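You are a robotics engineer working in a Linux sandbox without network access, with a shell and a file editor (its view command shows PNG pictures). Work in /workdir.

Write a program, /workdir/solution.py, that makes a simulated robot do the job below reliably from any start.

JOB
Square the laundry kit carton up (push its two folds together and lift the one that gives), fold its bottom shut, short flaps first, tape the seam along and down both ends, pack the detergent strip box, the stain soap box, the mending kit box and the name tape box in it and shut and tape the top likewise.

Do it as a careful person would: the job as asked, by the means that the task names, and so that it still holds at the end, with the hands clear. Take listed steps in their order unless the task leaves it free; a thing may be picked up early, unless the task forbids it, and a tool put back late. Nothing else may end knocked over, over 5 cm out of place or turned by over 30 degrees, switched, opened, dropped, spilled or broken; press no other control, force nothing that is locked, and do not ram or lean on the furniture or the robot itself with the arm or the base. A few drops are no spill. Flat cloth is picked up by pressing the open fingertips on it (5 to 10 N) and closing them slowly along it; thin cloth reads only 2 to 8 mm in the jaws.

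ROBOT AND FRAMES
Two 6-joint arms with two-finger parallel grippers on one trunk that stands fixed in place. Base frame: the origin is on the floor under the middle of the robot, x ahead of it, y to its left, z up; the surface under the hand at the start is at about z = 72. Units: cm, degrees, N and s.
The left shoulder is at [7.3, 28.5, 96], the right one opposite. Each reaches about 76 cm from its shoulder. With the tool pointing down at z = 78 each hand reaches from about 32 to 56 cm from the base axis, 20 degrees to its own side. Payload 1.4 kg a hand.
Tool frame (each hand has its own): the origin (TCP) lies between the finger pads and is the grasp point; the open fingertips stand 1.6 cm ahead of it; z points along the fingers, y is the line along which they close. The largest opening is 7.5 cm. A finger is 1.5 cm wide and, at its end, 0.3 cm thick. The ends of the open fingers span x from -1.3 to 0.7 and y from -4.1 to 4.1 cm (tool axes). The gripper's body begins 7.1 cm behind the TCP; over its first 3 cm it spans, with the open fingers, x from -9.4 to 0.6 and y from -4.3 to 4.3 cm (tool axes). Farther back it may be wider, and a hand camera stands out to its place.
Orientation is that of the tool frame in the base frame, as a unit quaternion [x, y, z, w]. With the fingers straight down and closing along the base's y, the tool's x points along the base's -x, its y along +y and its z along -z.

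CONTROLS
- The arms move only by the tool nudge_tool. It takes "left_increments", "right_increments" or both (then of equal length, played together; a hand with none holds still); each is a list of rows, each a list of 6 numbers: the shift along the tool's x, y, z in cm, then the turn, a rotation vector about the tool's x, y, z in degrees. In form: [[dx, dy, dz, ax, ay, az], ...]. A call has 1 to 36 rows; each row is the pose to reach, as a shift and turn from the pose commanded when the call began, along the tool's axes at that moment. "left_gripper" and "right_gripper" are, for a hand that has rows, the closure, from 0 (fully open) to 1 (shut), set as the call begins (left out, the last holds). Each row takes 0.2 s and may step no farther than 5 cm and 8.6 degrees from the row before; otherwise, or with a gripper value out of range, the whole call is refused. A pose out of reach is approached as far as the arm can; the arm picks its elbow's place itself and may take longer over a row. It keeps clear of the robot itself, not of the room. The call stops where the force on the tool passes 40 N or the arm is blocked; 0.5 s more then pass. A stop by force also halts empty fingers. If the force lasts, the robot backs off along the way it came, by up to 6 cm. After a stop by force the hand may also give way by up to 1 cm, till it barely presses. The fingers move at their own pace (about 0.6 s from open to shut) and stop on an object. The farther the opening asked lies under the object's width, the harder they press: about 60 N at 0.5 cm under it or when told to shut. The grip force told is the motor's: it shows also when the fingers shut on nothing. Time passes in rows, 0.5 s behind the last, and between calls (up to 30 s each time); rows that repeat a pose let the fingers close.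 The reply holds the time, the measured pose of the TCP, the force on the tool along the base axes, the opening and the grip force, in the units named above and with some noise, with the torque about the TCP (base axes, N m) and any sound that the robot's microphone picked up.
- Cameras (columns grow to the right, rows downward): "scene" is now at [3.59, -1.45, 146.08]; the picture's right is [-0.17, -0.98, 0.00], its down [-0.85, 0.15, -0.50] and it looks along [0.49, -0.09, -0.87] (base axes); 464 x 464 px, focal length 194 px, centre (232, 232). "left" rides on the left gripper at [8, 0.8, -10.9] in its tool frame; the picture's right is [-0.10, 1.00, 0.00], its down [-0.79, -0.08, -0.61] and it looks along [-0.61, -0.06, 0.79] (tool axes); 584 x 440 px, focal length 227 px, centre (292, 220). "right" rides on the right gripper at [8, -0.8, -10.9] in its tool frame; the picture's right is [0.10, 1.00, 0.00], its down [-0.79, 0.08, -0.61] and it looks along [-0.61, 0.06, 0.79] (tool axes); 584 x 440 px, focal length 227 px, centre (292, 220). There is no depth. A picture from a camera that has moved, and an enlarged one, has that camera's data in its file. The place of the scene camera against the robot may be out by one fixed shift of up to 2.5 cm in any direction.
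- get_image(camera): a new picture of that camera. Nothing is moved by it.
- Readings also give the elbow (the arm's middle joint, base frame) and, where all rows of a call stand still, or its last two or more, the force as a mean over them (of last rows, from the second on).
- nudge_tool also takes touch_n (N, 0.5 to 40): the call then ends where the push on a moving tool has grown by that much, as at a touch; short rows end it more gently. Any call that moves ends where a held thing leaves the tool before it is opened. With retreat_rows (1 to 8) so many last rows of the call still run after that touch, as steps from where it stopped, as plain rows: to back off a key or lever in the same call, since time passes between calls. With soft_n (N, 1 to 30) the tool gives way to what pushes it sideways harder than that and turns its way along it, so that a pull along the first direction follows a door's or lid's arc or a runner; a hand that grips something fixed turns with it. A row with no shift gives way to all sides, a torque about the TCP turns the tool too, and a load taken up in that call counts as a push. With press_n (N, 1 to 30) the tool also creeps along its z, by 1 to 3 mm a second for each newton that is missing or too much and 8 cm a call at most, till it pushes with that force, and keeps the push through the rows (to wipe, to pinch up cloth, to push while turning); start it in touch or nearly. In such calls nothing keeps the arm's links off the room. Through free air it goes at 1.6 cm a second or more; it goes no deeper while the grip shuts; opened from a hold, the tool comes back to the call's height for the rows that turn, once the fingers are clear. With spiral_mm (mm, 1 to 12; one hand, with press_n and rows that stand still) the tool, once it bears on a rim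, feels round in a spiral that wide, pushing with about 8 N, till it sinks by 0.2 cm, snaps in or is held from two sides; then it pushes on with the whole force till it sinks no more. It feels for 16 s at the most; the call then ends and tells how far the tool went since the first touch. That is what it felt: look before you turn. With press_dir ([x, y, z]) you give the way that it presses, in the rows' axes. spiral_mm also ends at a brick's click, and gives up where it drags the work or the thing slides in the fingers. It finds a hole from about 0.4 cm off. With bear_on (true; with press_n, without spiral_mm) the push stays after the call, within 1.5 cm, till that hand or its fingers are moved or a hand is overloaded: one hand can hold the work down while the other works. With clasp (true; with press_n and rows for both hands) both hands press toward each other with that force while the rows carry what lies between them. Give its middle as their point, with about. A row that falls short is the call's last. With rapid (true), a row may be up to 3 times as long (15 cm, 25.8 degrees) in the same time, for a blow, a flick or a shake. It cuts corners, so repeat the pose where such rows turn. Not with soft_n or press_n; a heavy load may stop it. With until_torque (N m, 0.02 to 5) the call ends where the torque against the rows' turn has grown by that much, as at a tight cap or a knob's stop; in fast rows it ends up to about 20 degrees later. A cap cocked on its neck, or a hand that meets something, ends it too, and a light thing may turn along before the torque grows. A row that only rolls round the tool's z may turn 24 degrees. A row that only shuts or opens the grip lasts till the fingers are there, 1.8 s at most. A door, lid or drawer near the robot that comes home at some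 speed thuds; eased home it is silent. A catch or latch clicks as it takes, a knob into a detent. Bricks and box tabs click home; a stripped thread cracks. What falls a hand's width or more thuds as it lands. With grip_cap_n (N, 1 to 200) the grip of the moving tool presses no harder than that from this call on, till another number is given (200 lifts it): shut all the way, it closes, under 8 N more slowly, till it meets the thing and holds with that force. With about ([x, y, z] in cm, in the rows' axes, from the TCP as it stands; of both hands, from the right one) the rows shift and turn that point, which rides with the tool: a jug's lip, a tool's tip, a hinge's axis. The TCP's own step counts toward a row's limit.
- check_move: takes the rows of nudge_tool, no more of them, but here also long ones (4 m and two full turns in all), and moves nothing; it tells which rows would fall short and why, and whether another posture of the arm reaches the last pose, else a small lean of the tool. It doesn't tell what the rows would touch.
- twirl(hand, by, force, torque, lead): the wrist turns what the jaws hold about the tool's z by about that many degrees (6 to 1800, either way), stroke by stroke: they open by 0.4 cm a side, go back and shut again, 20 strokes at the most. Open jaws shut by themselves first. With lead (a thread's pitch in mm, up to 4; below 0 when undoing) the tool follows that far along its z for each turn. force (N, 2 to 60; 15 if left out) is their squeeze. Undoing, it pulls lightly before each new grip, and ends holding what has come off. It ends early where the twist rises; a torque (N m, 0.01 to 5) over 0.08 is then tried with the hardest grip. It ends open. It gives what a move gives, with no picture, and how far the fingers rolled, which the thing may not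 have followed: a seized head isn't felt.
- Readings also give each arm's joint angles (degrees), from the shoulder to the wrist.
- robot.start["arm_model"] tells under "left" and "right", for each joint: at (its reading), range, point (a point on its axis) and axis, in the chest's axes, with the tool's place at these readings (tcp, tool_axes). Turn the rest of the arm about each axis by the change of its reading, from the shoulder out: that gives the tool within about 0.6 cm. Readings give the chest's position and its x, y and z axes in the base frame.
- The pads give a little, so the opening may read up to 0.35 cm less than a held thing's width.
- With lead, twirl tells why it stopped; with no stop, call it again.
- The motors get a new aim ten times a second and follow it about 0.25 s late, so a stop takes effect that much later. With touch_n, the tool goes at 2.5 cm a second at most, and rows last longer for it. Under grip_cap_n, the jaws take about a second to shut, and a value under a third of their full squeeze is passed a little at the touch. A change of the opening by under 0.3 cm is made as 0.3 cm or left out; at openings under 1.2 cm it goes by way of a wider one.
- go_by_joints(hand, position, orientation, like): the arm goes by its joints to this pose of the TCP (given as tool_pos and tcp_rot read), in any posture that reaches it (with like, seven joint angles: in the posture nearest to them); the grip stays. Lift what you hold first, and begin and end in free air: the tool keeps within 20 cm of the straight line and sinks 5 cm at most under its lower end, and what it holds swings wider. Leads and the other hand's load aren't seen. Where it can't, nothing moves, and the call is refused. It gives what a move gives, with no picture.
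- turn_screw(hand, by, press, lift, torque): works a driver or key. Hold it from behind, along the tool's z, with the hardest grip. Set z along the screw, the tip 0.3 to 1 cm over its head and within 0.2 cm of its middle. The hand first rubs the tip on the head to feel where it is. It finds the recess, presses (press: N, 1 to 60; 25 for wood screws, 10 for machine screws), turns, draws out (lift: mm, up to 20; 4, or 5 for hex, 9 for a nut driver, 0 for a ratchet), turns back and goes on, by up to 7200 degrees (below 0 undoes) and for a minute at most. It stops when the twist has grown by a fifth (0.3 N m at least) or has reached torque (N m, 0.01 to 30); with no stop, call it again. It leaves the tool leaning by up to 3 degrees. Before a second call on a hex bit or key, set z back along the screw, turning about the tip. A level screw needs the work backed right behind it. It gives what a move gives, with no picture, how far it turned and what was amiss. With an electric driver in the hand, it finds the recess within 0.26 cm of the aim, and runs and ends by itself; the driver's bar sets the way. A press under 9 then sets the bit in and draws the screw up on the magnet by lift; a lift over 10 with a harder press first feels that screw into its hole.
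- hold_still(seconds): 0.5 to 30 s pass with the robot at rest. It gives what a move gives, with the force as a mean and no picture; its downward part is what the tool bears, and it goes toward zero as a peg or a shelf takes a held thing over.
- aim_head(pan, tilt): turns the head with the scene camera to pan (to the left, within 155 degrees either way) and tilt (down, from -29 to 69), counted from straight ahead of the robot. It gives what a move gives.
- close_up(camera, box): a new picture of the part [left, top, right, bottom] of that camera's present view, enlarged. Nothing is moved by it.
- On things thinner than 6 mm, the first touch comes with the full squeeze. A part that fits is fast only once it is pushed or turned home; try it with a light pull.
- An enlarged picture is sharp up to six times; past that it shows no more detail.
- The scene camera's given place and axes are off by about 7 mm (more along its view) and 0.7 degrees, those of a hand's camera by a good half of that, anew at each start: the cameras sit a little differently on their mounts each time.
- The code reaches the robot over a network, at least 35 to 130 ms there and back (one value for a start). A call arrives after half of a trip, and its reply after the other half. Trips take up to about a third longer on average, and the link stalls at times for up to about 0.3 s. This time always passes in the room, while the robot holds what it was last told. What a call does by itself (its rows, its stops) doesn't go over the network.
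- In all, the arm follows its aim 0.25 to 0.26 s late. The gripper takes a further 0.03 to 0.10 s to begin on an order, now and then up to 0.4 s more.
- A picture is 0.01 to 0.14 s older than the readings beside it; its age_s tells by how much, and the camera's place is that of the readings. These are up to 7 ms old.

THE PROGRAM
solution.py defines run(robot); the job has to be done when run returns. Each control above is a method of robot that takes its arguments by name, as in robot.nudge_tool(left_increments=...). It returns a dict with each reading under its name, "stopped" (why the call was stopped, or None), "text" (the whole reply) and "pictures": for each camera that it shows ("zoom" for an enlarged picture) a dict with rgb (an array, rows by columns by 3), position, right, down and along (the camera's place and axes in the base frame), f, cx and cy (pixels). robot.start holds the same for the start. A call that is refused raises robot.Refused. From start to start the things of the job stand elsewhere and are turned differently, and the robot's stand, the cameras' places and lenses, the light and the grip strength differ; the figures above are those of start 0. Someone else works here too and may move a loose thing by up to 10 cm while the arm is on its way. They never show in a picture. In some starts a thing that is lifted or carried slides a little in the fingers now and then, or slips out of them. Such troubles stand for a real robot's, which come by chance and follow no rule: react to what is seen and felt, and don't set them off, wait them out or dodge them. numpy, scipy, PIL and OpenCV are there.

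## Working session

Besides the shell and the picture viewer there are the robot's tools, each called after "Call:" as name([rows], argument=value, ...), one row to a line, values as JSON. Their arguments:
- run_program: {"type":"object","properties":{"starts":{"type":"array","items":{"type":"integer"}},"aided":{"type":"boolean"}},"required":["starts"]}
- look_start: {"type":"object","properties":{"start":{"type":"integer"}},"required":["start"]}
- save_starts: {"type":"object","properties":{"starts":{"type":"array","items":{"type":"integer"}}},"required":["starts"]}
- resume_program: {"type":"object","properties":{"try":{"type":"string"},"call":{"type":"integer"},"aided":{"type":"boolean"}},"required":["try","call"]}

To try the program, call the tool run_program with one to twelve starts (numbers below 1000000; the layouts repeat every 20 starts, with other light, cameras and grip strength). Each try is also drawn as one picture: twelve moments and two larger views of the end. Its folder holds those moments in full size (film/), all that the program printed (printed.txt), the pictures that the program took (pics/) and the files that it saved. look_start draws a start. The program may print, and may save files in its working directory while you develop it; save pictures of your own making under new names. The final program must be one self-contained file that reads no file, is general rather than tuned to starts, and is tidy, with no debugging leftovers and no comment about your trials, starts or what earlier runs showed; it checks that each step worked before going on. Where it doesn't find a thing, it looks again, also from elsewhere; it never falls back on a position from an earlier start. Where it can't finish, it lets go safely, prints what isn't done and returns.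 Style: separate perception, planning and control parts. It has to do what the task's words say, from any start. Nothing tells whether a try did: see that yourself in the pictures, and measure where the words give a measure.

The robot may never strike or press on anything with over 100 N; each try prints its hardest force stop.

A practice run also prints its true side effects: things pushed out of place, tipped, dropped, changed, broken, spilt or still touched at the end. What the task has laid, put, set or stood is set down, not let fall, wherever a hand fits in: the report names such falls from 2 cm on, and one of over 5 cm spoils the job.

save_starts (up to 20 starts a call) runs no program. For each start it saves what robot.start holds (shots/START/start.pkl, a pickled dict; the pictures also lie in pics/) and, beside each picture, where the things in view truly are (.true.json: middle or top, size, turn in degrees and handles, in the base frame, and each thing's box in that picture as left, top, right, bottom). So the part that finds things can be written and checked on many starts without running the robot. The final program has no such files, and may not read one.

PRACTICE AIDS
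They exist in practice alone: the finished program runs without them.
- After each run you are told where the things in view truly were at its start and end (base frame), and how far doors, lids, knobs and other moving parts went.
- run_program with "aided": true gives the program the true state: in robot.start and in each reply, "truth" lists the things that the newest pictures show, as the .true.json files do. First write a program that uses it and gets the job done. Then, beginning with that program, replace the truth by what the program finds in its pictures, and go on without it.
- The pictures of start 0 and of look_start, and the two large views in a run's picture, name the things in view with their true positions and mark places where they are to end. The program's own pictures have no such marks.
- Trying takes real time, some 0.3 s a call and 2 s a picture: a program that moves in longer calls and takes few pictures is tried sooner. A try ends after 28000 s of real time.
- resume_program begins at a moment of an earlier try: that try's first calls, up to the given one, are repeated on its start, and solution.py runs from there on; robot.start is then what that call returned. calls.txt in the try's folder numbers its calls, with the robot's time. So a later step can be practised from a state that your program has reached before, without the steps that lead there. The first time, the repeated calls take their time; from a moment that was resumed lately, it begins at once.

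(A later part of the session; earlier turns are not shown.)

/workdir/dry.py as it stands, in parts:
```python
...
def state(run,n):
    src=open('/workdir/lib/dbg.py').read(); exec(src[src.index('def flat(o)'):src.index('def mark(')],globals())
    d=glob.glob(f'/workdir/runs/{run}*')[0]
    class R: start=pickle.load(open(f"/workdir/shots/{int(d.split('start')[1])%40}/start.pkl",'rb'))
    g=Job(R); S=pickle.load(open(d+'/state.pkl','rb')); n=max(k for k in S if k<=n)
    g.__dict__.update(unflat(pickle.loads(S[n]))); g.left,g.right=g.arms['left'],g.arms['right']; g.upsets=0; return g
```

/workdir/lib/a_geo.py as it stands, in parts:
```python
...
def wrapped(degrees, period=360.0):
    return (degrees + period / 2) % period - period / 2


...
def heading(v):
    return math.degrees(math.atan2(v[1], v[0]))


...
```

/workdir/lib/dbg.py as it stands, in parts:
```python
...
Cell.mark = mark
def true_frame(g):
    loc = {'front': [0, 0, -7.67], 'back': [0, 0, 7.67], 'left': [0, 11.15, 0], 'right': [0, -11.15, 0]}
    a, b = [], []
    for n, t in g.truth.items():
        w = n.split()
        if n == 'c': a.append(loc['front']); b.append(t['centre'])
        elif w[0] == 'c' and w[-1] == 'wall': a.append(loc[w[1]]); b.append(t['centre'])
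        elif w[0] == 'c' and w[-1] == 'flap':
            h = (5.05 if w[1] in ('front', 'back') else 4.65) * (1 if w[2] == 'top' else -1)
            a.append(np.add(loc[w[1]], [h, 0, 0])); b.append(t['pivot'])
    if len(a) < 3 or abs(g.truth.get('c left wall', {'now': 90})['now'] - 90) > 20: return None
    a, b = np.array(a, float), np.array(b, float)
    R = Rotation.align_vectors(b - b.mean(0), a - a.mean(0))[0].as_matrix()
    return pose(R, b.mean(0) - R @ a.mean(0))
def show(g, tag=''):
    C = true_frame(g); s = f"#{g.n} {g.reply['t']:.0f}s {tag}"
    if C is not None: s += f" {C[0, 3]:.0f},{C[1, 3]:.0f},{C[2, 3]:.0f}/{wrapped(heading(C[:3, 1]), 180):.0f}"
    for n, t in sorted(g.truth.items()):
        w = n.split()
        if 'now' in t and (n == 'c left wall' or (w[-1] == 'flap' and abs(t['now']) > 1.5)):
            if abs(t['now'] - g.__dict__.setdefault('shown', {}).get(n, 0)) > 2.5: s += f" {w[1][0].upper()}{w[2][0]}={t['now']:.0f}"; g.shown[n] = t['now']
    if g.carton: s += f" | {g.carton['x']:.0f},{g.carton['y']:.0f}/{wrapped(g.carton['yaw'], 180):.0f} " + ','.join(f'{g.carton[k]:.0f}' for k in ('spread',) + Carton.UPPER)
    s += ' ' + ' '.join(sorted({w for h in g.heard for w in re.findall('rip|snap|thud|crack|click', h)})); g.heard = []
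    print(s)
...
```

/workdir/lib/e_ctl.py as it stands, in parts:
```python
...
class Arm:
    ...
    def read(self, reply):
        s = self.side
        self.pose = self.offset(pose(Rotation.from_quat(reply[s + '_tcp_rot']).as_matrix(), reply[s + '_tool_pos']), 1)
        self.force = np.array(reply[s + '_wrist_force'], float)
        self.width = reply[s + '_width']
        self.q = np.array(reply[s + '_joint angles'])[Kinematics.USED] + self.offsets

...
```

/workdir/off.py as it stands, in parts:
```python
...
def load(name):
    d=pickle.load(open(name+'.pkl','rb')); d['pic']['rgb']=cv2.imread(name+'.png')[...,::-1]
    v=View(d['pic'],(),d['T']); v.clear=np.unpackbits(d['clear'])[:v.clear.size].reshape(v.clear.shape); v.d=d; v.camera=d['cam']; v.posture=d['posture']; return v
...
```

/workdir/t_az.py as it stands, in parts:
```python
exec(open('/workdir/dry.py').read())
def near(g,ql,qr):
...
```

Call:
run_program(starts=[21,22,23,25,26,27], aided=true)

```text
start 21: the program ran to its end; ended at 1576 s after 766 calls; force stops 1, the hardest at 44 N; side effects: none; picture: runs/105_start21/film.png
truly, at the start (base frame, cm): laundry kit carton middle [29.7, -7.3, 73.1], turned -92.0 degrees; detergent strip box middle [41.5, 12.1, 74.3], turned -155.0 degrees; laundry kit carton inside top [25.2, -7.2, 80.7], turned -92.0 degrees; stain soap box middle [26.6, 25.6, 74.4], turned -90.0 degrees; mending kit box middle [29.8, 14.7, 74.0], turned -103.0 degrees; name tape box middle [19.8, 24.6, 74.1], turned 100.0 degrees; laundry kit carton left wall middle [29.8, -3.8, 73.7], turned to 2.0 degrees (shut 90.0, open 0.0); laundry kit carton left top flap middle [38.3, -4.1, 73.7], turned to 0.0 degrees (shut 90.0, open 0.0); laundry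 kit carton front top flap middle [38.6, -7.6, 73.1], turned to 0.0 degrees (shut 90.0, open 0.0); black work board middle [30.4, -15.9, 72.4], turned -92.0 degrees; laundry kit carton back wall middle [29.2, -22.3, 74.0], turned to 178.0 degrees (shut 90.0, open 0.0); laundry kit carton left bottom flap middle [21.3, -3.6, 73.7], turned to 0.0 degrees (shut 90.0, open 0.0); laundry kit carton front bottom flap middle [20.8, -7.1, 73.1], turned to 0.0 degrees (shut 90.0, open 0.0); laundry kit carton back top flap middle [38.1, -22.6, 74.0], turned to 0.0 degrees (shut 90.0, open 0.0); laundry kit carton back bottom flap middle [20.3, -22.0, 74.0], turned to 0.0 degrees (shut 90.0, open 0.0); carton leaflet middle [65.2, -17.9, 85.3], turned -86.0 degrees
truly, at the end (base frame, cm): laundry kit carton middle [26.9, -14.1, 78.1], turned 123.0 degrees; laundry kit carton right top flap middle [29.4, -3.4, 82.8], turned to 89.8 degrees (shut 90.0, open 0.0); laundry kit carton back top flap middle [36.3, -7.3, 83.2], turned to 89.8 degrees (shut 90.0, open 0.0); laundry kit carton right wall middle [27.2, -0.3, 78.1], turned to 87.5 degrees (shut 90.0, open 0.0); red tape gun middle [29.7, -49.0, 75.8], turned -2.0 degrees; laundry kit carton back wall middle [39.5, -5.3, 78.1], turned to 92.5 degrees (shut 90.0, open 0.0); laundry kit carton left top flap middle [37.1, -16.0, 82.2], turned to 99.4 degrees (shut 90.0, open 0.0); laundry kit carton left wall middle [39.3, -19.1, 78.1], turned to 87.5 degrees (shut 90.0, open 0.0); laundry kit carton front top flap middle [30.2, -12.1, 83.2], turned to 90.1 degrees (shut 90.0, open 0.0); black work board middle [30.5, -15.9, 72.4], turned -92.0 degrees; carton leaflet middle [65.2, -17.9, 85.3], turned -86.0 degrees
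truly, parts that move: laundry kit carton left wall turns from 90 (shut) to 0 (open) degrees: 2 at the start, 2 to 134.5 on the way, 87.5 at the end; laundry kit carton left top flap turns from 90 (shut) to 0 (open) degrees: 0 at the start, -50.2 to 164.1 on the way, 99.4 at the end; laundry kit carton front top flap turns from 90 (shut) to 0 (open) degrees: 0 at the start, -38.5 to 90.3 on the way, 90.1 at the end; laundry kit carton back wall turns from 90 (shut) to 0 (open) degrees: 178 at the start, 45.5 to 178 on the way, 92.5 at the end; laundry kit carton left bottom flap turns from 90 (shut) to 0 (open) degrees: 0 at the start, 0 to 165.9 on the way, 89.7 at the end; laundry kit carton front bottom flap turns from 90 (shut) to 0 (open) degrees: 0 at the start, -36 to 90.8 on the way, 90 at the end; laundry kit carton back top flap turns from 90 (shut) to 0 (open) degrees: 0 at the start, -37.4 to 90.3 on the way, 89.8 at the end; laundry kit carton back bottom flap turns from 90 (shut) to 0 (open) degrees: 0 at the start, -38.9 to 90.8 on the way, 90 at the end
#747 1549s tape_e 33,-10,78/-56 | 34,-9/-56 90,90,90,90,90 rip snap
#766 1576s <lambd 33,-10,78/-56 | 34,-9/-56 90,90,90,90,90

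start 22: the program ran to its end; ended at 1057 s after 530 calls; force stops 3, the hardest at 47 N; side effects: none; picture: runs/105_start22/film.png
truly, at the start (base frame, cm): laundry kit carton middle [34.8, -2.1, 73.1], turned -90.0 degrees; detergent strip box middle [54.9, 22.7, 74.1], turned 0.0 degrees; laundry kit carton inside top [30.4, -2.0, 80.7], turned -90.0 degrees; stain soap box middle [39.9, 16.8, 74.4], turned -84.0 degrees; mending kit box middle [31.0, 20.4, 74.0], turned -87.0 degrees; name tape box middle [33.1, 32.0, 74.1], turned -91.0 degrees; laundry kit carton front bottom flap middle [25.9, -2.0, 73.1], turned to 0.0 degrees (shut 90.0, open 0.0); laundry kit carton left bottom flap middle [26.3, 1.5, 73.7], turned to 0.0 degrees (shut 90.0, open 0.0); laundry kit carton back bottom flap middle [25.8, -17.0, 74.0], turned to 0.0 degrees (shut 90.0, open 0.0); laundry kit carton left wall middle [34.8, 1.4, 73.7], turned to 2.0 degrees (shut 90.0, open 0.0); laundry kit carton back wall middle [34.7, -17.1, 74.0], turned to 178.0 degrees (shut 90.0, open 0.0); black work board middle [35.7, -10.6, 72.4], turned -90.0 degrees; laundry kit carton right bottom flap middle [26.2, -20.5, 73.3], turned to -0.0 degrees (shut 90.0, open 0.0); laundry kit carton right wall middle [34.7, -20.6, 73.3], turned to 2.0 degrees (shut 90.0, open 0.0); laundry kit carton left top flap middle [43.3, 1.4, 73.7], turned to 0.0 degrees (shut 90.0, open 0.0); laundry kit carton front top flap middle [43.7, -2.2, 73.1], turned to 0.0 degrees (shut 90.0, open 0.0)
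truly, at the end (base frame, cm): laundry kit carton middle [33.1, -11.6, 73.1], turned -25.0 degrees; detergent strip box middle [55.0, 22.6, 74.1], turned 0.0 degrees; laundry kit carton inside top [31.2, -15.6, 80.7], turned -25.0 degrees; stain soap box middle [39.9, 16.8, 74.4], turned -84.0 degrees; mending kit box middle [31.0, 20.4, 74.0], turned -87.0 degrees; name tape box middle [33.1, 32.0, 74.1], turned -91.0 degrees; laundry kit carton left top flap middle [26.7, 0.9, 80.8], turned to 1.4 degrees (shut 90.0, open 0.0); laundry kit carton left wall middle [22.9, -6.7, 80.8], turned to 90.4 degrees (shut 90.0, open 0.0); laundry kit carton back wall middle [33.0, -11.5, 88.4], turned to 89.6 degrees (shut 90.0, open 0.0); laundry kit carton back top flap middle [36.6, -3.9, 86.7], turned to 26.8 degrees (shut 90.0, open 0.0); laundry kit carton left bottom flap middle [24.6, -12.0, 80.8], turned to 99.1 degrees (shut 90.0, open 0.0); laundry kit carton back bottom flap middle [30.8, -16.0, 84.6], turned to 90.8 degrees (shut 90.0, open 0.0); laundry kit carton front bottom flap middle [30.9, -16.1, 76.9], turned to 90.7 degrees (shut 90.0, open 0.0); laundry kit carton front top flap middle [36.9, -3.5, 73.2], turned to 1.3 degrees (shut 90.0, open 0.0); laundry kit carton right bottom flap middle [38.0, -18.4, 80.7], turned to 98.2 degrees (shut 90.0, open 0.0); black work board middle [35.8, -10.6, 72.4], turned -90.0 degrees
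truly, parts that move: laundry kit carton front bottom flap turns from 90 (shut) to 0 (open) degrees: 0 at the start, -35.4 to 91 on the way, 90.7 at the end; laundry kit carton left bottom flap turns from 90 (shut) to 0 (open) degrees: 0 at the start, 0 to 166.2 on the way, 99.1 at the end; laundry kit carton back bottom flap turns from 90 (shut) to 0 (open) degrees: 0 at the start, -39.9 to 91 on the way, 90.8 at the end; laundry kit carton left wall turns from 90 (shut) to 0 (open) degrees: 2 at the start, 2 to 134.5 on the way, 90.4 at the end; laundry kit carton back wall turns from 90 (shut) to 0 (open) degrees: 178 at the start, 45.5 to 178 on the way, 89.6 at the end; laundry kit carton right bottom flap turns from 90 (shut) to 0 (open) degrees: -0 at the start, -0 to 163.9 on the way, 98.2 at the end; laundry kit carton right wall turns from 90 (shut) to 0 (open) degrees: 2 at the start, 2 to 134.5 on the way, 90.4 at the end; laundry kit carton left top flap turns from 90 (shut) to 0 (open) degrees: 0 at the start, 0 to 1.6 on the way, 1.4 at the end
#529 1056s shift_ 33,-12,81/-25 Bt=27 | 34,-12/-26 90,90,90,90,90 
Stopped: the carton does not get to its place. Not done: pack the four boxes; fold the top shut; tape the top; put the tape gun back.

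start 23: the program ran to its end; ended at 1939 s after 920 calls; force stops 1, the hardest at 48 N; side effects: none; picture: runs/105_start23/film.png
truly, at the start (base frame, cm): laundry kit carton middle [38.3, -7.0, 73.1], turned -90.0 degrees; detergent strip box middle [53.9, 16.2, 74.3], turned 46.0 degrees; laundry kit carton inside top [33.8, -6.9, 80.7], turned -90.0 degrees; stain soap box middle [42.5, 17.5, 74.4], turned -93.0 degrees; mending kit box middle [34.5, 15.6, 74.0], turned -87.0 degrees; name tape box middle [32.4, 25.0, 74.1], turned -21.0 degrees; laundry kit carton back wall middle [38.2, -22.0, 74.0], turned to 178.0 degrees (shut 90.0, open 0.0); black work board middle [39.2, -15.5, 72.4], turned -90.0 degrees; laundry kit carton back bottom flap middle [29.3, -21.9, 74.0], turned to 0.0 degrees (shut 90.0, open 0.0); laundry kit carton left wall middle [38.3, -3.5, 73.7], turned to 2.0 degrees (shut 90.0, open 0.0); laundry kit carton front bottom flap middle [29.4, -6.9, 73.1], turned to 0.0 degrees (shut 90.0, open 0.0); laundry kit carton back top flap middle [47.1, -22.0, 74.0], turned to 0.0 degrees (shut 90.0, open 0.0); laundry kit carton left bottom flap middle [29.8, -3.4, 73.7], turned to 0.0 degrees (shut 90.0, open 0.0); laundry kit carton front top flap middle [47.2, -7.0, 73.1], turned to 0.0 degrees (shut 90.0, open 0.0); laundry kit carton left top flap middle [46.8, -3.5, 73.7], turned to 0.0 degrees (shut 90.0, open 0.0); carton leaflet middle [70.5, -18.1, 85.3], turned -97.0 degrees
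truly, at the end (base frame, cm): laundry kit carton middle [31.0, -13.8, 78.1], turned 147.0 degrees; laundry kit carton back top flap middle [36.8, -3.8, 83.2], turned to 90.2 degrees (shut 90.0, open 0.0); laundry kit carton back wall middle [38.9, -0.6, 78.1], turned to 92.6 degrees (shut 90.0, open 0.0); laundry kit carton front top flap middle [33.1, -10.6, 83.2], turned to 90.2 degrees (shut 90.0, open 0.0); laundry kit carton right top flap middle [28.8, -3.1, 82.8], turned to 89.9 degrees (shut 90.0, open 0.0); laundry kit carton left top flap middle [41.0, -11.4, 82.2], turned to 99.8 degrees (shut 90.0, open 0.0); laundry kit carton right wall middle [25.6, -1.1, 78.1], turned to 87.4 degrees (shut 90.0, open 0.0); laundry kit carton left wall middle [44.3, -13.4, 78.1], turned to 87.4 degrees (shut 90.0, open 0.0); black work board middle [39.2, -15.4, 72.4], turned -90.0 degrees; red tape gun middle [39.2, -48.2, 75.8], turned 32.0 degrees; carton leaflet middle [70.5, -18.1, 85.3], turned -97.0 degrees
truly, parts that move: laundry kit carton back wall turns from 90 (shut) to 0 (open) degrees: 178 at the start, 45.3 to 178 on the way, 92.6 at the end; laundry kit carton back bottom flap turns from 90 (shut) to 0 (open) degrees: 0 at the start, -39.1 to 90.8 on the way, 90 at the end; laundry kit carton left wall turns from 90 (shut) to 0 (open) degrees: 2 at the start, 2 to 134.7 on the way, 87.4 at the end; laundry kit carton front bottom flap turns from 90 (shut) to 0 (open) degrees: 0 at the start, -33 to 90.8 on the way, 90 at the end; laundry kit carton back top flap turns from 90 (shut) to 0 (open) degrees: 0 at the start, -40.3 to 90.3 on the way, 90.2 at the end; laundry kit carton left bottom flap turns from 90 (shut) to 0 (open) degrees: 0 at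 the start, 0 to 163.2 on the way, 95.5 at the end; laundry kit carton front top flap turns from 90 (shut) to 0 (open) degrees: 0 at the start, -33.6 to 90.3 on the way, 90.2 at the end; laundry kit carton left top flap turns from 90 (shut) to 0 (open) degrees: 0 at the start, -58.1 to 164.7 on the way, 99.8 at the end
#919 1938s tape_e 35,-7,78/-32 | 35,-7/-34 90,90,90,90,90 
Stopped: the carton does not get to its place. Not done: tape the top; put the tape gun back.

start 25: the program ran to its end; ended at 1759 s after 853 calls; force stops 0; side effects: lk carton back is still touched; picture: runs/105_start25/film.png
truly, at the start (base frame, cm): laundry kit carton middle [39.3, -10.3, 73.1], turned -88.0 degrees; detergent strip box middle [53.3, 10.2, 74.3], turned -53.0 degrees; laundry kit carton inside top [34.9, -10.5, 80.7], turned -88.0 degrees; stain soap box middle [38.9, 24.1, 74.4], turned 49.0 degrees; mending kit box middle [34.5, 12.1, 74.0], turned -85.0 degrees; name tape box middle [27.0, 13.8, 74.1], turned -91.0 degrees; laundry kit carton left bottom flap middle [30.7, -7.1, 73.7], turned to 0.0 degrees (shut 90.0, open 0.0); laundry kit carton front bottom flap middle [30.5, -10.6, 73.1], turned to 0.0 degrees (shut 90.0, open 0.0); laundry kit carton left wall middle [39.2, -6.8, 73.7], turned to 2.0 degrees (shut 90.0, open 0.0); black work board middle [40.6, -18.8, 72.4], turned -88.0 degrees; laundry kit carton back bottom flap middle [31.0, -25.6, 74.0], turned to 0.0 degrees (shut 90.0, open 0.0); laundry kit carton left top flap middle [47.7, -6.5, 73.7], turned to 0.0 degrees (shut 90.0, open 0.0); laundry kit carton back wall middle [39.9, -25.3, 74.0], turned to 178.0 degrees (shut 90.0, open 0.0); laundry kit carton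 front top flap middle [48.2, -10.0, 73.1], turned to 0.0 degrees (shut 90.0, open 0.0); laundry kit carton back top flap middle [48.7, -25.0, 74.0], turned to 0.0 degrees (shut 90.0, open 0.0); carton leaflet middle [71.2, -12.8, 85.3], turned -88.0 degrees
truly, at the end (base frame, cm): laundry kit carton middle [26.7, -1.3, 78.1], turned 115.0 degrees; laundry kit carton back top flap middle [36.9, 4.2, 83.2], turned to 90.2 degrees (shut 90.0, open 0.0); laundry kit carton back wall middle [40.3, 5.9, 78.1], turned to 92.5 degrees (shut 90.0, open 0.0); laundry kit carton right top flap middle [30.5, 9.0, 82.8], turned to 89.8 degrees (shut 90.0, open 0.0); laundry kit carton front top flap middle [30.2, 0.3, 83.2], turned to 90.0 degrees (shut 90.0, open 0.0); laundry kit carton left top flap middle [36.6, -4.5, 81.9], turned to 104.0 degrees (shut 90.0, open 0.0); red tape gun middle [42.2, -51.6, 75.8], turned 3.0 degrees; laundry kit carton right wall middle [28.7, 12.4, 78.1], turned to 87.5 degrees (shut 90.0, open 0.0); laundry kit carton right bottom flap middle [30.5, 9.0, 73.4], turned to 89.7 degrees (shut 90.0, open 0.0); laundry kit carton left wall middle [38.4, -7.8, 78.1], turned to 87.5 degrees (shut 90.0, open 0.0); black work board middle [40.6, -18.7, 72.4], turned -88.0 degrees; carton leaflet middle [71.2, -12.8, 85.3], turned -88.0 degrees
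truly, parts that move: laundry kit carton left bottom flap turns from 90 (shut) to 0 (open) degrees: 0 at the start, 0 to 164.6 on the way, 89.7 at the end; laundry kit carton front bottom flap turns from 90 (shut) to 0 (open) degrees: 0 at the start, -37.2 to 90.6 on the way, 90 at the end; laundry kit carton left wall turns from 90 (shut) to 0 (open) degrees: 2 at the start, 2 to 134.8 on the way, 87.5 at the end; laundry kit carton back bottom flap turns from 90 (shut) to 0 (open) degrees: 0 at the start, -42 to 90.7 on the way, 90 at the end; laundry kit carton left top flap turns from 90 (shut) to 0 (open) degrees: 0 at the start, -62.5 to 172 on the way, 104 at the end; laundry kit carton back wall turns from 90 (shut) to 0 (open) degrees: 178 at the start, 45.2 to 178 on the way, 92.5 at the end; laundry kit carton front top flap turns from 90 (shut) to 0 (open) degrees: 0 at the start, -35.9 to 90.3 on the way, 90 at the end; laundry kit carton back top flap turns from 90 (shut) to 0 (open) degrees: 0 at the start, -41 to 90.3 on the way, 90.2 at the end
  confirm tape gun 0.66 0.67 [1.7 3.2] 2
#853 1759s <lambd 34,2,78/-64 | 35,4/-72 90,90,90,90,90

start 26: the program ran to its end; ended at 1049 s after 521 calls; force stops 0; side effects: none; picture: runs/105_start26/film.png
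truly, at the start (base frame, cm): laundry kit carton middle [35.7, -9.1, 73.1], turned -91.0 degrees; detergent strip box middle [46.7, 16.0, 74.3], turned 88.0 degrees; laundry kit carton inside top [31.2, -9.0, 80.7], turned -91.0 degrees; stain soap box middle [36.3, 22.6, 74.4], turned -13.0 degrees; mending kit box middle [32.1, 13.4, 74.0], turned -88.0 degrees; name tape box middle [35.2, 5.3, 74.1], turned 179.0 degrees; laundry kit carton back wall middle [35.4, -24.1, 74.0], turned to 178.0 degrees (shut 90.0, open 0.0); black work board middle [36.5, -17.6, 72.4], turned -91.0 degrees; laundry kit carton back bottom flap middle [26.5, -23.9, 74.0], turned to 0.0 degrees (shut 90.0, open 0.0); laundry kit carton back top flap middle [44.3, -24.3, 74.0], turned to 0.0 degrees (shut 90.0, open 0.0); laundry kit carton left wall middle [35.8, -5.6, 73.7], turned to 2.0 degrees (shut 90.0, open 0.0); laundry kit carton front bottom flap middle [26.8, -9.0, 73.1], turned to 0.0 degrees (shut 90.0, open 0.0); laundry kit carton front top flap middle [44.6, -9.3, 73.1], turned to 0.0 degrees (shut 90.0, open 0.0); laundry kit carton left bottom flap middle [27.3, -5.5, 73.7], turned to 0.0 degrees (shut 90.0, open 0.0); laundry kit carton left top flap middle [44.3, -5.8, 73.7], turned to 0.0 degrees (shut 90.0, open 0.0); carton leaflet middle [69.0, -8.7, 85.3], turned -87.0 degrees
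truly, at the end (base frame, cm): laundry kit carton middle [41.7, -13.0, 73.1], turned -89.0 degrees; detergent strip box middle [46.7, 16.0, 74.3], turned 88.0 degrees; laundry kit carton inside top [37.3, -13.1, 80.7], turned -89.0 degrees; stain soap box middle [36.3, 22.5, 74.4], turned -13.0 degrees; mending kit box middle [32.1, 14.0, 74.0], turned -88.0 degrees; name tape box middle [35.3, 8.4, 74.1], turned -178.0 degrees; laundry kit carton right bottom flap middle [37.5, -20.8, 80.9], turned to 94.4 degrees (shut 90.0, open 0.0); laundry kit carton right wall middle [42.0, -24.5, 80.8], turned to 87.4 degrees (shut 90.0, open 0.0); laundry kit carton back bottom flap middle [36.7, -13.7, 84.6], turned to 90.4 degrees (shut 90.0, open 0.0); black work board middle [36.6, -17.7, 72.4], turned -91.0 degrees; laundry kit carton front bottom flap middle [36.7, -13.1, 76.9], turned to 90.4 degrees (shut 90.0, open 0.0); laundry kit carton back wall middle [41.7, -13.6, 88.4], turned to 92.6 degrees (shut 90.0, open 0.0); laundry kit carton left bottom flap middle [37.4, -6.0, 80.6], turned to 97.6 degrees (shut 90.0, open 0.0); laundry kit carton right top flap middle [50.5, -24.3, 80.7], turned to 0.4 degrees (shut 90.0, open 0.0); laundry kit carton left wall middle [41.5, -2.1, 80.8], turned to 87.4 degrees (shut 90.0, open 0.0); red tape gun middle [32.4, -52.2, 75.8], turned 15.0 degrees
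truly, parts that move: laundry kit carton back wall turns from 90 (shut) to 0 (open) degrees: 178 at the start, 45.3 to 178 on the way, 92.6 at the end; laundry kit carton back bottom flap turns from 90 (shut) to 0 (open) degrees: 0 at the start, -38.4 to 90.7 on the way, 90.4 at the end; laundry kit carton back top flap turns from 90 (shut) to 0 (open) degrees: 0 at the start, -18.5 to 1 on the way, -4.5 at the end; laundry kit carton left wall turns from 90 (shut) to 0 (open) degrees: 2 at the start, 2 to 134.7 on the way, 87.4 at the end; laundry kit carton front bottom flap turns from 90 (shut) to 0 (open) degrees: 0 at the start, -34.7 to 90.7 on the way, 90.4 at the end; laundry kit carton front top flap turns from 90 (shut) to 0 (open) degrees: 0 at the start, -0.4 to 19.4 on the way, 7.7 at the end; laundry kit carton left bottom flap turns from 90 (shut) to 0 (open) degrees: 0 at the start, 0 to 164.4 on the way, 97.6 at the end; laundry kit carton left top flap turns from 90 (shut) to 0 (open) degrees: 0 at the start, 0 to 1.7 on the way, 0.5 at the end
#520 1048s <lambd 42,-13,81/-89 | 37,-14/76 90,0,0,0,0 
Stopped: the right arm is blocked. Not done: turn the carton over; pack the four boxes; fold the top shut; tape the top; put the tape gun back.

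start 27: the program ran to its end; ended at 1705 s after 873 calls; force stops 0; side effects: none; picture: runs/105_start27/film.png
truly, at the start (base frame, cm): laundry kit carton middle [34.7, -2.9, 73.1], turned -92.0 degrees; detergent strip box middle [53.7, 18.3, 74.3], turned 18.0 degrees; laundry kit carton inside top [30.3, -2.8, 80.7], turned -92.0 degrees; stain soap box middle [40.4, 17.2, 74.4], turned -65.0 degrees; mending kit box middle [31.5, 19.7, 74.0], turned -89.0 degrees; name tape box middle [24.0, 21.9, 74.1], turned -95.0 degrees; laundry kit carton back wall middle [34.3, -17.9, 74.0], turned to 178.0 degrees (shut 90.0, open 0.0); black work board middle [35.5, -11.5, 72.4], turned -92.0 degrees; laundry kit carton back bottom flap middle [25.4, -17.6, 74.0], turned to 0.0 degrees (shut 90.0, open 0.0); laundry kit carton front bottom flap middle [25.9, -2.7, 73.1], turned to 0.0 degrees (shut 90.0, open 0.0); laundry kit carton left wall middle [34.9, 0.6, 73.7], turned to 2.0 degrees (shut 90.0, open 0.0); laundry kit carton left bottom flap middle [26.4, 0.8, 73.7], turned to 0.0 degrees (shut 90.0, open 0.0); laundry kit carton right wall middle [34.2, -21.5, 73.3], turned to 2.0 degrees (shut 90.0, open 0.0); laundry kit carton right bottom flap middle [25.7, -21.2, 73.3], turned to -0.0 degrees (shut 90.0, open 0.0); laundry kit carton back top flap middle [43.1, -18.2, 74.0], turned to 0.0 degrees (shut 90.0, open 0.0); laundry kit carton front top flap middle [43.6, -3.2, 73.1], turned to 0.0 degrees (shut 90.0, open 0.0)
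truly, at the end (base frame, cm): laundry kit carton middle [35.2, -8.1, 73.1], turned -33.0 degrees; detergent strip box middle [46.0, 26.3, 74.3], turned -31.0 degrees; laundry kit carton inside top [32.8, -11.9, 80.7], turned -33.0 degrees; stain soap box middle [40.5, 17.1, 74.4], turned -65.0 degrees; mending kit box middle [31.6, 19.5, 74.0], turned -89.0 degrees; name tape box middle [24.2, 21.8, 74.1], turned -95.0 degrees; laundry kit carton left bottom flap middle [26.6, -7.7, 80.8], turned to 95.1 degrees (shut 90.0, open 0.0); laundry kit carton back wall middle [35.1, -8.0, 88.4], turned to 89.4 degrees (shut 90.0, open 0.0); laundry kit carton left wall middle [25.7, -2.0, 80.8], turned to 90.6 degrees (shut 90.0, open 0.0); laundry kit carton back top flap middle [39.9, -0.5, 88.4], turned to 0.3 degrees (shut 90.0, open 0.0); laundry kit carton back bottom flap middle [32.3, -12.3, 84.6], turned to 90.5 degrees (shut 90.0, open 0.0); laundry kit carton left top flap middle [30.3, 5.1, 80.8], turned to 0.0 degrees (shut 90.0, open 0.0); laundry kit carton front bottom flap middle [32.5, -12.3, 76.9], turned to 90.7 degrees (shut 90.0, open 0.0); laundry kit carton right bottom flap middle [39.1, -15.6, 80.7], turned to 97.6 degrees (shut 90.0, open 0.0); black work board middle [35.6, -11.6, 72.4], turned -92.0 degrees; laundry kit carton right wall middle [44.6, -14.1, 80.8], turned to 90.6 degrees (shut 90.0, open 0.0)
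truly, parts that move: laundry kit carton back wall turns from 90 (shut) to 0 (open) degrees: 178 at the start, 45.4 to 178 on the way, 89.4 at the end; laundry kit carton back bottom flap turns from 90 (shut) to 0 (open) degrees: 0 at the start, -35.9 to 90.7 on the way, 90.5 at the end; laundry kit carton front bottom flap turns from 90 (shut) to 0 (open) degrees: 0 at the start, -38.9 to 90.8 on the way, 90.7 at the end; laundry kit carton left wall turns from 90 (shut) to 0 (open) degrees: 2 at the start, 2 to 134.6 on the way, 90.6 at the end; laundry kit carton left bottom flap turns from 90 (shut) to 0 (open) degrees: 0 at the start, 0 to 159 on the way, 95.1 at the end; laundry kit carton right wall turns from 90 (shut) to 0 (open) degrees: 2 at the start, 2 to 134.6 on the way, 90.6 at the end; laundry kit carton right bottom flap turns from 90 (shut) to 0 (open) degrees: -0 at the start, -0 to 163.3 on the way, 97.6 at the end; laundry kit carton back top flap turns from 90 (shut) to 0 (open) degrees: 0 at the start, -2.3 to 2.2 on the way, 0.3 at the end
#872 1704s pack 35,-8,81/-33 | 36,-8/-32 90,90,86,90,91 
Stopped: it went wrong too often. Not done: pack the four boxes; fold the top shut; tape the top; put the tape gun back.
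```

```bash
cd /workdir; for s in 22 26 27; do echo "== $s"; grep -v "^  fit\|^  confirm\|^  pair\|^  plan" runs/105_start$s/log.txt | cut -c1-170 | tail -n 22; done
```

```text
== 22
  tape 37 -8 -42 4.0 [ 39. -41.  31.]
  taped True 1.0
#263 533s tape_e 36,-8,86/-39 Bb=91 Fb=91 | 37,-9/-40 90,90,90,90,90 rip snap
  taped True 1.0
#334 680s tape_e 35,-9,86/-39 | 36,-9/-40 90,90,90,90,90 rip snap
  tip {-545: np.float64(2.1), -365: np.float64(1.8)}
  tip {-547: np.float64(0.6)}
#374 L p=38.1,2.0,89.6 c=38.1,2.0,89.6 F=-0,0,-3 R p=34.4,-19.2,89.2 c=34.4,-19.2,89.2 F=-0,-0,-1 Bb=91 Fb=91 Lb=100 Rb=100  STOP in row 25 (right hand): the force on the
  tip {-546: np.float64(-0.4)}
!! limit right [ -5.  19. 175. -72.  39.  -6.]
!! limit right [ -8.  17. 175. -68.  38. -10.]
#393 L p=34.7,6.9,86.2 c=34.8,6.8,86.2 F=1,-0,-0 R p=31.0,-22.1,86.0 c=31.0,-22.1,86.0 F=1,1,0  STOP ow 3: the arm would meet the robot's body; short by 0.4 cm and q=[ 18
  tip {-547: np.float64(0.2)}
!! limit right [-17.  46.  88.  83.  40.  53.]
#407 L p=36.4,1.2,89.7 c=36.4,1.2,89.7 F=0,0,-3 R p=33.3,-18.8,88.8 c=33.3,-18.8,88.8 F=0,-1,-0  STOP in row 26 (right hand): the force on the tool passed its limit
  tip {-546: np.float64(0.1)}
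!! limit right [-17.  46.  88.  83.  41.  54.]
#423 L p=36.6,1.3,89.8 c=36.6,1.3,89.8 F=-0,-0,-2 R p=33.4,-19.0,88.9 c=33.4,-19.0,88.9 F=0,0,-1  STOP in row 26 (right hand): the force on the tool passed its limit
#431 858s <lambd 37,-8,81/85 | 38,-8/84 90,90,90,90,90 
  fill left 36 -8 -26
#529 1056s shift_ 33,-12,81/-25 Bt=27 | 34,-12/-26 90,90,90,90,90 
Stopped: the carton does not get to its place. Not done: pack the four boxes; fold the top shut; tape the top; put the tape gun back.
== 26
  tape 37 -14 -42 4.0 [ 37. -50.  16.]
  taped True 1.0
#333 722s tape_e 36,-15,86/-43 Bb=90 Fb=90 | 37,-14/-41 90,90,90,90,90 rip snap
  taped True 1.0
#398 856s tape_e 37,-16,86/-46 | 37,-15/-44 90,90,90,90,90 rip snap
  tip {-545: np.float64(1.4), -365: np.float64(1.2)}
  tip {-553: np.float64(2.0), -373: np.float64(0.7)}
  tip {-556: np.float64(2.1), -376: np.float64(1.2)}
  tip {-555: np.float64(1.0)}
  tip {-555: np.float64(0.1)}
!! limit right [-30.  27. 174. -63.  15. -22.]
#497 L p=38.2,-0.6,89.1 c=36.3,1.1,86.2 F=2,-0,8 R p=29.6,-26.3,82.8 c=29.6,-26.3,82.8 F=1,1,-1 Bb=90 Bt=-5 Fb=90 Lb=98 Rb=94  STOP ow 2: the arm would meet the robot's b
#503 R p=29.6,-26.3,82.8 c=29.6,-26.3,82.8 F=0,1,-0 w=7.43  STOP ow 1: the arm would meet the robot's body; short by 1.6 cm and q=[-36.  12. 169. -27.  15. -40.]
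#505 R p=29.6,-26.3,82.8 c=29.6,-26.3,82.8 F=-0,1,0 w=7.43  STOP ow 1: the arm would meet the robot's body; short by 1.4 cm and q=[-36.  12. 169. -27.  15. -40.]
#508 R p=29.6,-26.3,82.8 c=29.6,-26.3,82.8 F=-0,-0,-1 w=7.43  STOP ow 1: the arm would meet the robot's body; short by 1.7 cm and q=[-36.  12. 169. -27.  15. -40.]
#510 R p=29.6,-26.3,82.8 c=29.6,-26.3,82.8 F=-0,-0,-0 w=7.43  STOP ow 1: the arm would meet the robot's body; short by 1.5 cm and q=[-36.  12. 169. -27.  15. -40.]
#513 R p=29.6,-26.3,82.8 c=29.6,-26.3,82.8 F=1,0,-0 w=7.43  STOP ow 1: the arm would meet the robot's body; short by 1.5 cm and q=[-36.  12. 169. -27.  15. -40.]
#515 R p=29.6,-26.3,82.8 c=29.6,-26.3,82.8 F=-0,0,-0 w=7.43  STOP ow 1: the arm would meet the robot's body; short by 1.6 cm and q=[-36.  12. 169. -27.  15. -40.]
#518 R p=29.6,-26.3,82.8 c=29.6,-26.3,82.8 F=1,0,-0 w=7.43  STOP ow 1: the arm would meet the robot's body; short by 1.7 cm and q=[-36.  12. 169. -27.  15. -40.]
#520 R p=29.6,-26.3,82.8 c=29.6,-26.3,82.8 F=1,0,0 w=7.43  STOP ow 1: the arm would meet the robot's body; short by 1.4 cm and q=[-36.  12. 169. -27.  15. -40.]
#520 1048s <lambd 42,-13,81/-89 | 37,-14/76 90,0,0,0,0 
Stopped: the right arm is blocked. Not done: turn the carton over; pack the four boxes; fold the top shut; tape the top; put the tape gun back.
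== 27
!! limit left [ 53.  56.  39.  74. 103.  19.]
  stow [ 0.  12.   8.   2.2] depth 14.4
something in the carton is in the way of the detergent strip box; trying again
!! limit left [ 54.  45.  39.  80. 104.  18.]
  pack deter -1.4 (0, 1.3, 12, 0)
  pack deter -1.4 (0, 1.3, 12, 0)
  pack deter -1.4 (0, 1.3, 12, 0)
!! limit left [ 53.  56.  39.  74. 103.  19.]
  stow [ 1.3 12.   8.   1.4] depth 14.4
something in the carton is in the way of the detergent strip box; trying again
!! limit left [ 54.  45.  39.  79. 104.  18.]
  pack deter -1.4 (0, 0, 12, 0)
  pack deter -1.4 (0, 0, 12, 0)
the detergent strip box was not gripped; trying again
  pack deter -1.4 (0, 1.3, 18, 0)
  pack deter -1.4 (0, 1.3, 18, 0)
  pack deter -1.4 (0, 1.3, 18, 0)
  stow [ 1.3 18.  13.   2.2] depth 14.8
something in the carton is in the way of the detergent strip box; trying again
!! limit left [ 56.  44.  39.  76. 111.  17.]
#872 1704s pack 35,-8,81/-33 | 36,-8/-32 90,90,86,90,91 
Stopped: it went wrong too often. Not done: pack the four boxes; fold the top shut; tape the top; put the tape gun back.
```

View /workdir/runs/105_start21/film.png

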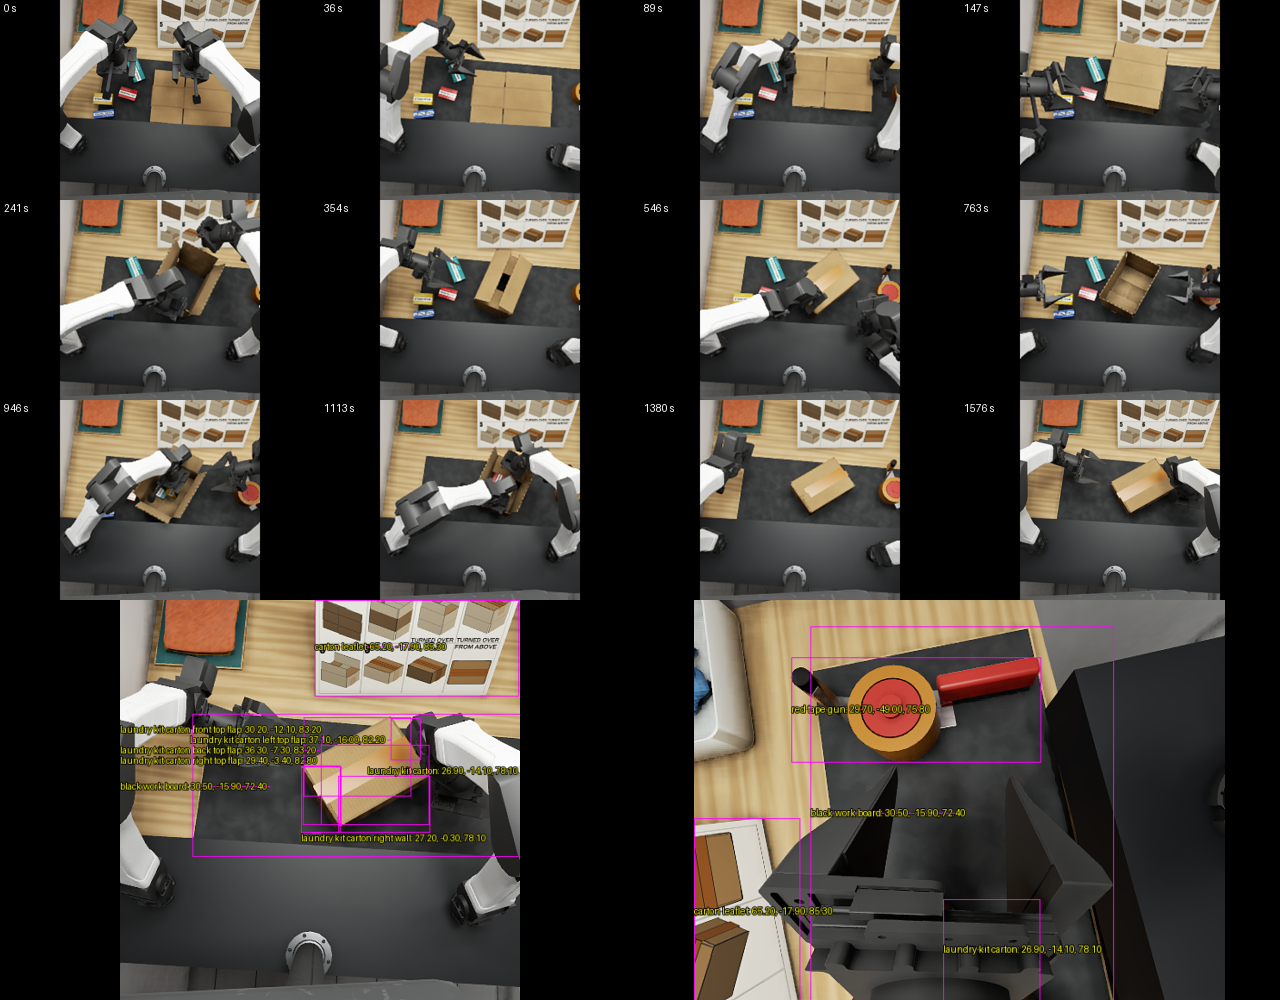

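```bash
cd /workdir; for s in 21 22 23 25 26 27; do echo "== $s"; awk '/tape_e/{n++} n==2{print} /fill/{if(n==2) exit}' runs/105_start$s/log.txt | cut -c1-150 | grep -v "limit\|robot's body;" | head -n 20; done; python3 - <<'EOF'
import pickle,glob,numpy as np
exec(open('/workdir/dry.py').read())
src=open('/workdir/lib/dbg.py').read(); exec(src[src.index('def true_frame'):src.index('def show')])
for s,a,b in ((22,334,431),(26,398,520),(27,300,480),(21,300,400)):
    print('==',s)
    for f in sorted(glob.glob(f'/workdir/runs/105_start{s}/v*s.pkl')):
        n=int(f[-8:-5])
        if a<=n<=b:
            d=pickle.load(open(f,'rb'))
            class G: truth=d['truth']
            C=true_frame(G); c=d['carton']
            if C is not None: print(n,C[:3,3].round(1),'top',C[:3,0].round(2),'seam',round(wrapped(heading(C[:3,1]),180)),'|',c[1],[round(c[0][k]) for k in ('x','y','yaw')])
EOF
```

```text
== 21
#285 626s tape_e 33,-10,86/-48 | 34,-10/-47 90,90,90,90,90 rip snap
  pair 0.4 ((-30, 45, 20, 0.6), (0, 55, -20, 0.6))
  tip {-547: np.float64(0.4), -367: np.float64(1.1)}
  tip {-336: np.float64(3.7)}
#330 710s <lambd 34,-10,78/90 | 35,-9/90 90,0,0,0,0 
  fill left 33 -3 -26
== 22
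#334 680s tape_e 35,-9,86/-39 | 36,-9/-40 90,90,90,90,90 rip snap
  pair -99.0 ((0, 38, 0, 0.6), (60, 38, 0, 0.6))
  tip {-545: np.float64(2.1), -365: np.float64(1.8)}
  pair 0.6 ((30, 55, 20, 0.6), (-90, 55, 0, 0.6))
  tip {-547: np.float64(0.6)}
#374 L p=38.1,2.0,89.6 c=38.1,2.0,89.6 F=-0,0,-3 R p=34.4,-19.2,89.2 c=34.4,-19.2,89.2 F=-0,-0,-1 Bb=91 Fb=91 Lb=100 Rb=100  STOP in row 25 (right han
  fit carton 0.47 3 
  fit carton 0.44 3 
  pair -0.4 ((30, 55, 20, 0.6), (0, 55, -20, 0.6))
  tip {-546: np.float64(-0.4)}
  fit carton 0.47 3 
  fit carton 0.42 3 
  pair 0.2 ((30, 55, 20, 0.6), (-90, 55, 0, 0.6))
  tip {-547: np.float64(0.2)}
#407 L p=36.4,1.2,89.7 c=36.4,1.2,89.7 F=0,0,-3 R p=33.3,-18.8,88.8 c=33.3,-18.8,88.8 F=0,-1,-0  STOP in row 26 (right hand): the force on the tool pa
  fit carton 0.47 3 
  fit carton 0.43 3 
  pair 0.1 ((30, 55, 20, 0.6), (-90, 55, 0, 0.6))
  tip {-546: np.float64(0.1)}
#423 L p=36.6,1.3,89.8 c=36.6,1.3,89.8 F=-0,-0,-2 R p=33.4,-19.0,88.9 c=33.4,-19.0,88.9 F=0,0,-1  STOP in row 26 (right hand): the force on the tool p
== 23
#425 914s tape_e 36,-8,86/-38 | 36,-8/-38 90,90,90,90,90 rip snap
  pair -99.0 ((0, 38, 0, 0.6), (60, 38, 0, 0.6))
  tip {-539: np.float64(1.6), -359: np.float64(2.9)}
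  pair 0.4 ((0, 65, 20, 0.6), (-90, 55, 0, 0.6))
  tip {-360: np.float64(0.4)}
  fit carton 0.37 3 
  fit carton 0.42 3 
  pair 0.7 ((0, 65, 20, 0.6), (-90, 55, 0, 0.6))
  tip {-361: np.float64(0.7)}
  fit carton 0.36 3 
  fit carton 0.34 3 
  pair 0.9 ((90, 55, 0, 0.6), (0, 45, -40, 0.6))
  tip {-333: np.float64(0.9)}
#501 1048s <lambd 38,-7,78/-84 Lb=96 Rb=94 | 39,-7/-85 90,0,0,0,0 
  fill left 38 -5 -26
== 25
#304 630s tape_e 38,-16,86/-35 | 39,-16/-33 90,90,90,90,90 rip snap
  pair -1.1 ((60, 28, 0, 0.9), (60, 38, -30, 0.3))
  pair -99.0 ((0, 38, 0, 0.6), (60, 38, 30, 0.3))
  pair -1.9 ((90, 28, -30, 0.6), (90, 28, -30, 0.3))
  pair -99.0 ((0, 38, 0, 0.6), (60, 38, 30, 0.6))
  pair -99.0 ((90, 28, -30, 0.9), (0, 38, 0, 0.6))
  pair 0.2 ((-90, 50, 30, 0.3), (60, 38, 0, 0.6))
  pair 0.7 ((60, 65, 0, 0.6), (-90, 55, 0, 0.6))
  tip {-546: np.float64(1.7), -366: np.float64(0.7)}
  fit carton 0.4 3 
  fit carton 0.35 3 
  fit carton 0.35 3 
  tip {-504: np.float64(2.2)}
#369 754s <lambd 27,-12,78/-76 | 27,-12/-77 90,0,0,0,0 
  fill left 39 -5 -32
== 26
#398 856s tape_e 37,-16,86/-46 | 37,-15/-44 90,90,90,90,90 rip snap
  pair -99.0 ((0, 38, 0, 0.6), (60, 28, 0, 0.9))
  tip {-545: np.float64(1.4), -365: np.float64(1.2)}
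  fit carton 0.53 3 
  fit carton 0.54 3 
  pair 0.7 ((0, 65, 20, 0.6), (-90, 55, 0, 0.6))
  tip {-553: np.float64(2.0), -373: np.float64(0.7)}
  fit carton 0.53 3 
  tip {-556: np.float64(2.1), -376: np.float64(1.2)}
  tip {-555: np.float64(1.0)}
  fit carton 0.48 3 
  fit carton 0.45 3 
  pair 0.1 ((-60, 55, 20, 0.6), (0, 65, -20, 0.6))
  tip {-555: np.float64(0.1)}
#497 L p=38.2,-0.6,89.1 c=36.3,1.1,86.2 F=2,-0,8 R p=29.6,-26.3,82.8 c=29.6,-26.3,82.8 F=1,1,-1 Bb=90 Bt=-5 Fb=90 Lb=98 Rb=94  STOP ow 2: the arm woul
#520 1048s <lambd 42,-13,81/-89 | 37,-14/76 90,0,0,0,0 
Stopped: the right arm is blocked. Not done: turn the carton over; pack the four boxes; fold the top shut; tape the top; put the tape gun back.
== 27
#454 1006s tape_e 36,-11,86/-37 | 37,-11/-37 90,90,90,90,90 rip snap
  pair -99.0 ((0, 38, 0, 0.6), (60, 38, 0, 0.6))
  pair 1.0 ((0, 55, 20, 0.6), (-90, 55, 0, 0.6))
  tip {-548: np.float64(1.7), -368: np.float64(1.0)}
  pair 0.6 ((30, 55, 20, 0.6), (-90, 55, 0, 0.6))
  tip {-548: np.float64(0.6)}
  fit carton 0.45 3 
  fit carton 0.4 3 
  pair 0.4 ((30, 55, 20, 0.6), (-90, 55, 0, 0.6))
  tip {-549: np.float64(0.4)}
  fit carton 0.46 3 
  fit carton 0.39 3 
  pair 0.4 ((30, 55, 20, 0.6), (-90, 55, 0, 0.6))
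  tip {-549: np.float64(0.4)}
  fit carton 0.43 3 
  fit carton 0.4 3 
  pair 0.3 ((30, 55, 20, 0.6), (-90, 55, 0, 0.6))
  tip {-547: np.float64(0.3)}
  fit carton 0.45 3 
  fit carton 0.39 3 
== 22
337 [35.3 -8.8 85.5] top [ 0. -0. -1.] seam -39 | stilts [36, -9, -400]
347 [36.  -8.  85.5] top [ 0.  0. -1.] seam 86 | stilts [37, -8, -458]
351 [36.  -8.1 85.5] top [ 0. -0. -1.] seam 86 | stilts [37, -8, -455]
362 [35.7 -8.  80.8] top [ 0.99 -0.12  0.  ] seam 83 | lying [37, -8, -458]
368 [35.7 -8.  80.8] top [ 0.99 -0.12  0.  ] seam 83 | lying [37, -8, -457]
380 [36.9 -8.8 80.8] top [ 1.  -0.1 -0. ] seam 84 | upright [37, -8, -458]
384 [36.9 -8.8 80.8] top [ 1.  -0.1 -0. ] seam 84 | lying [38, -9, -456]
397 [37.6 -8.1 80.8] top [ 0.99 -0.1  -0.  ] seam 84 | upright [37, -8, -458]
401 [37.6 -8.1 80.8] top [ 0.99 -0.1  -0.  ] seam 84 | lying [39, -8, -457]
413 [37.5 -7.9 80.8] top [ 0.99 -0.1   0.  ] seam 84 | upright [37, -8, -458]
417 [37.5 -7.9 80.8] top [ 0.99 -0.1   0.  ] seam 84 | lying [38, -8, -456]
429 [37.4 -8.  80.8] top [ 1.   -0.09 -0.  ] seam 85 | upright [37, -8, -458]
== 26
402 [ 36.8 -15.8  85.5] top [-0.  0. -1.] seam -46 | stilts [37, -15, -404]
413 [ 34.  -14.8  85.5] top [ 0.  0. -1.] seam 83 | stilts [37, -14, -464]
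417 [ 34.  -14.8  85.5] top [ 0. -0. -1.] seam 83 | stilts [34, -14, -455]
427 [ 31.7 -12.4  85.5] top [ 0.  0. -1.] seam -76 | lying [37, -14, -464]
431 [ 31.7 -12.4  85.5] top [ 0.  0. -1.] seam -76 | stilts [32, -12, -435]
441 [ 36.7 -15.1  85.5] top [ 0.  0. -1.] seam 76 | stilts [37, -14, -464]
445 [ 36.7 -15.1  85.5] top [ 0. -0. -1.] seam 76 | stilts [37, -14, -463]
455 [ 37.3 -16.3  85.5] top [ 0. -0. -1.] seam 73 | lying [37, -14, -464]
459 [ 37.3 -16.4  85.5] top [ 0. -0. -1.] seam 73 | stilts [38, -15, -466]
469 [ 35.1 -14.5  80.8] top [ 0.96 -0.28 -0.  ] seam 74 | lying [37, -14, -464]
473 [ 35.1 -14.5  80.8] top [ 0.96 -0.28  0.  ] seam 74 | lying [35, -14, -465]
484 [ 38.4 -15.7  80.8] top [ 0.96 -0.29 -0.  ] seam 73 | upright [37, -14, -464]
488 [ 38.4 -15.7  80.8] top [ 0.96 -0.29 -0.  ] seam 73 | lying [38, -15, -465]
== 27
322 [35.3 -9.9 85.5] top [ 0.  0. -1.] seam -38 | stilts [36, -10, -398]
329 [35.3 -9.9 85.5] top [ 0.  0. -1.] seam -38 | stilts [36, -10, -398]
333 [35.3 -9.9 85.5] top [ 0.  0. -1.] seam -38 | stilts [36, -10, -398]
366 [ 35.6 -10.2  85.5] top [ 0.  0. -1.] seam -38 | stilts [36, -10, -398]
373 [ 35.6 -10.2  85.5] top [ 0.  0. -1.] seam -38 | stilts [37, -10, -398]
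377 [ 35.6 -10.2  85.5] top [-0.  0. -1.] seam -38 | stilts [37, -10, -398]
399 [ 35.7 -10.5  85.5] top [ 0.  0. -1.] seam -38 | stilts [37, -10, -398]
420 [ 35.7 -10.5  85.5] top [ 0.  0. -1.] seam -38 | stilts [37, -10, -398]
452 [ 35.9 -10.7  85.5] top [ 0.  0. -1.] seam -37 | stilts [37, -10, -398]
456 [ 35.9 -10.8  85.5] top [ 0. -0. -1.] seam -37 | stilts [37, -11, -397]
467 [35.9 -9.2 85.5] top [-0. -0. -1.] seam 83 | stilts [36, -9, -459]
472 [35.9 -9.2 85.5] top [-0.  0. -1.] seam 83 | stilts [37, -10, -458]
== 21
303 [ 33.7 -10.3  85.5] top [-0.  0. -1.] seam 82 | stilts [34, -10, -457]
313 [37.4 -6.4 80.7] top [-0.91 -0.41  0.  ] seam -66 | lying [34, -9, -279]
318 [37.5 -6.4 80.8] top [-0.91 -0.41 -0.  ] seam -66 | lying [38, -6, -246]
328 [ 34.1 -10.1  78.1] top [ 0. -0.  1.] seam 90 | upright [34, -9, -266]
333 [ 34.1 -10.1  78.1] top [ 0. -0.  1.] seam 89 | upright [35, -9, -270]
344 [32.3 -3.9 78.1] top [-0. -0.  1.] seam -46 | upright [33, -3, -225]
349 [32.3 -3.9 78.1] top [-0. -0.  1.] seam -45 | upright [33, -3, -225]
359 [32.3 -3.9 78.1] top [-0.  0.  1.] seam -26 | upright [33, -3, -206]
364 [32.3 -3.8 78.1] top [-0. -0.  1.] seam -25 | upright [32, -3, -205]
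376 [32.2 -4.1 78.1] top [-0.  0.  1.] seam -25 | upright [32, -3, -205]
389 [31.9 -4.1 78.1] top [-0.  0.  1.] seam -27 | upright [32, -3, -205]
394 [31.9 -4.1 78.1] top [0. 0. 1.] seam -27 | upright [32, -3, -206]
396 [31.9 -4.  78.1] top [ 0. -0.  1.] seam -27 | upright [32, -3, -206]
```

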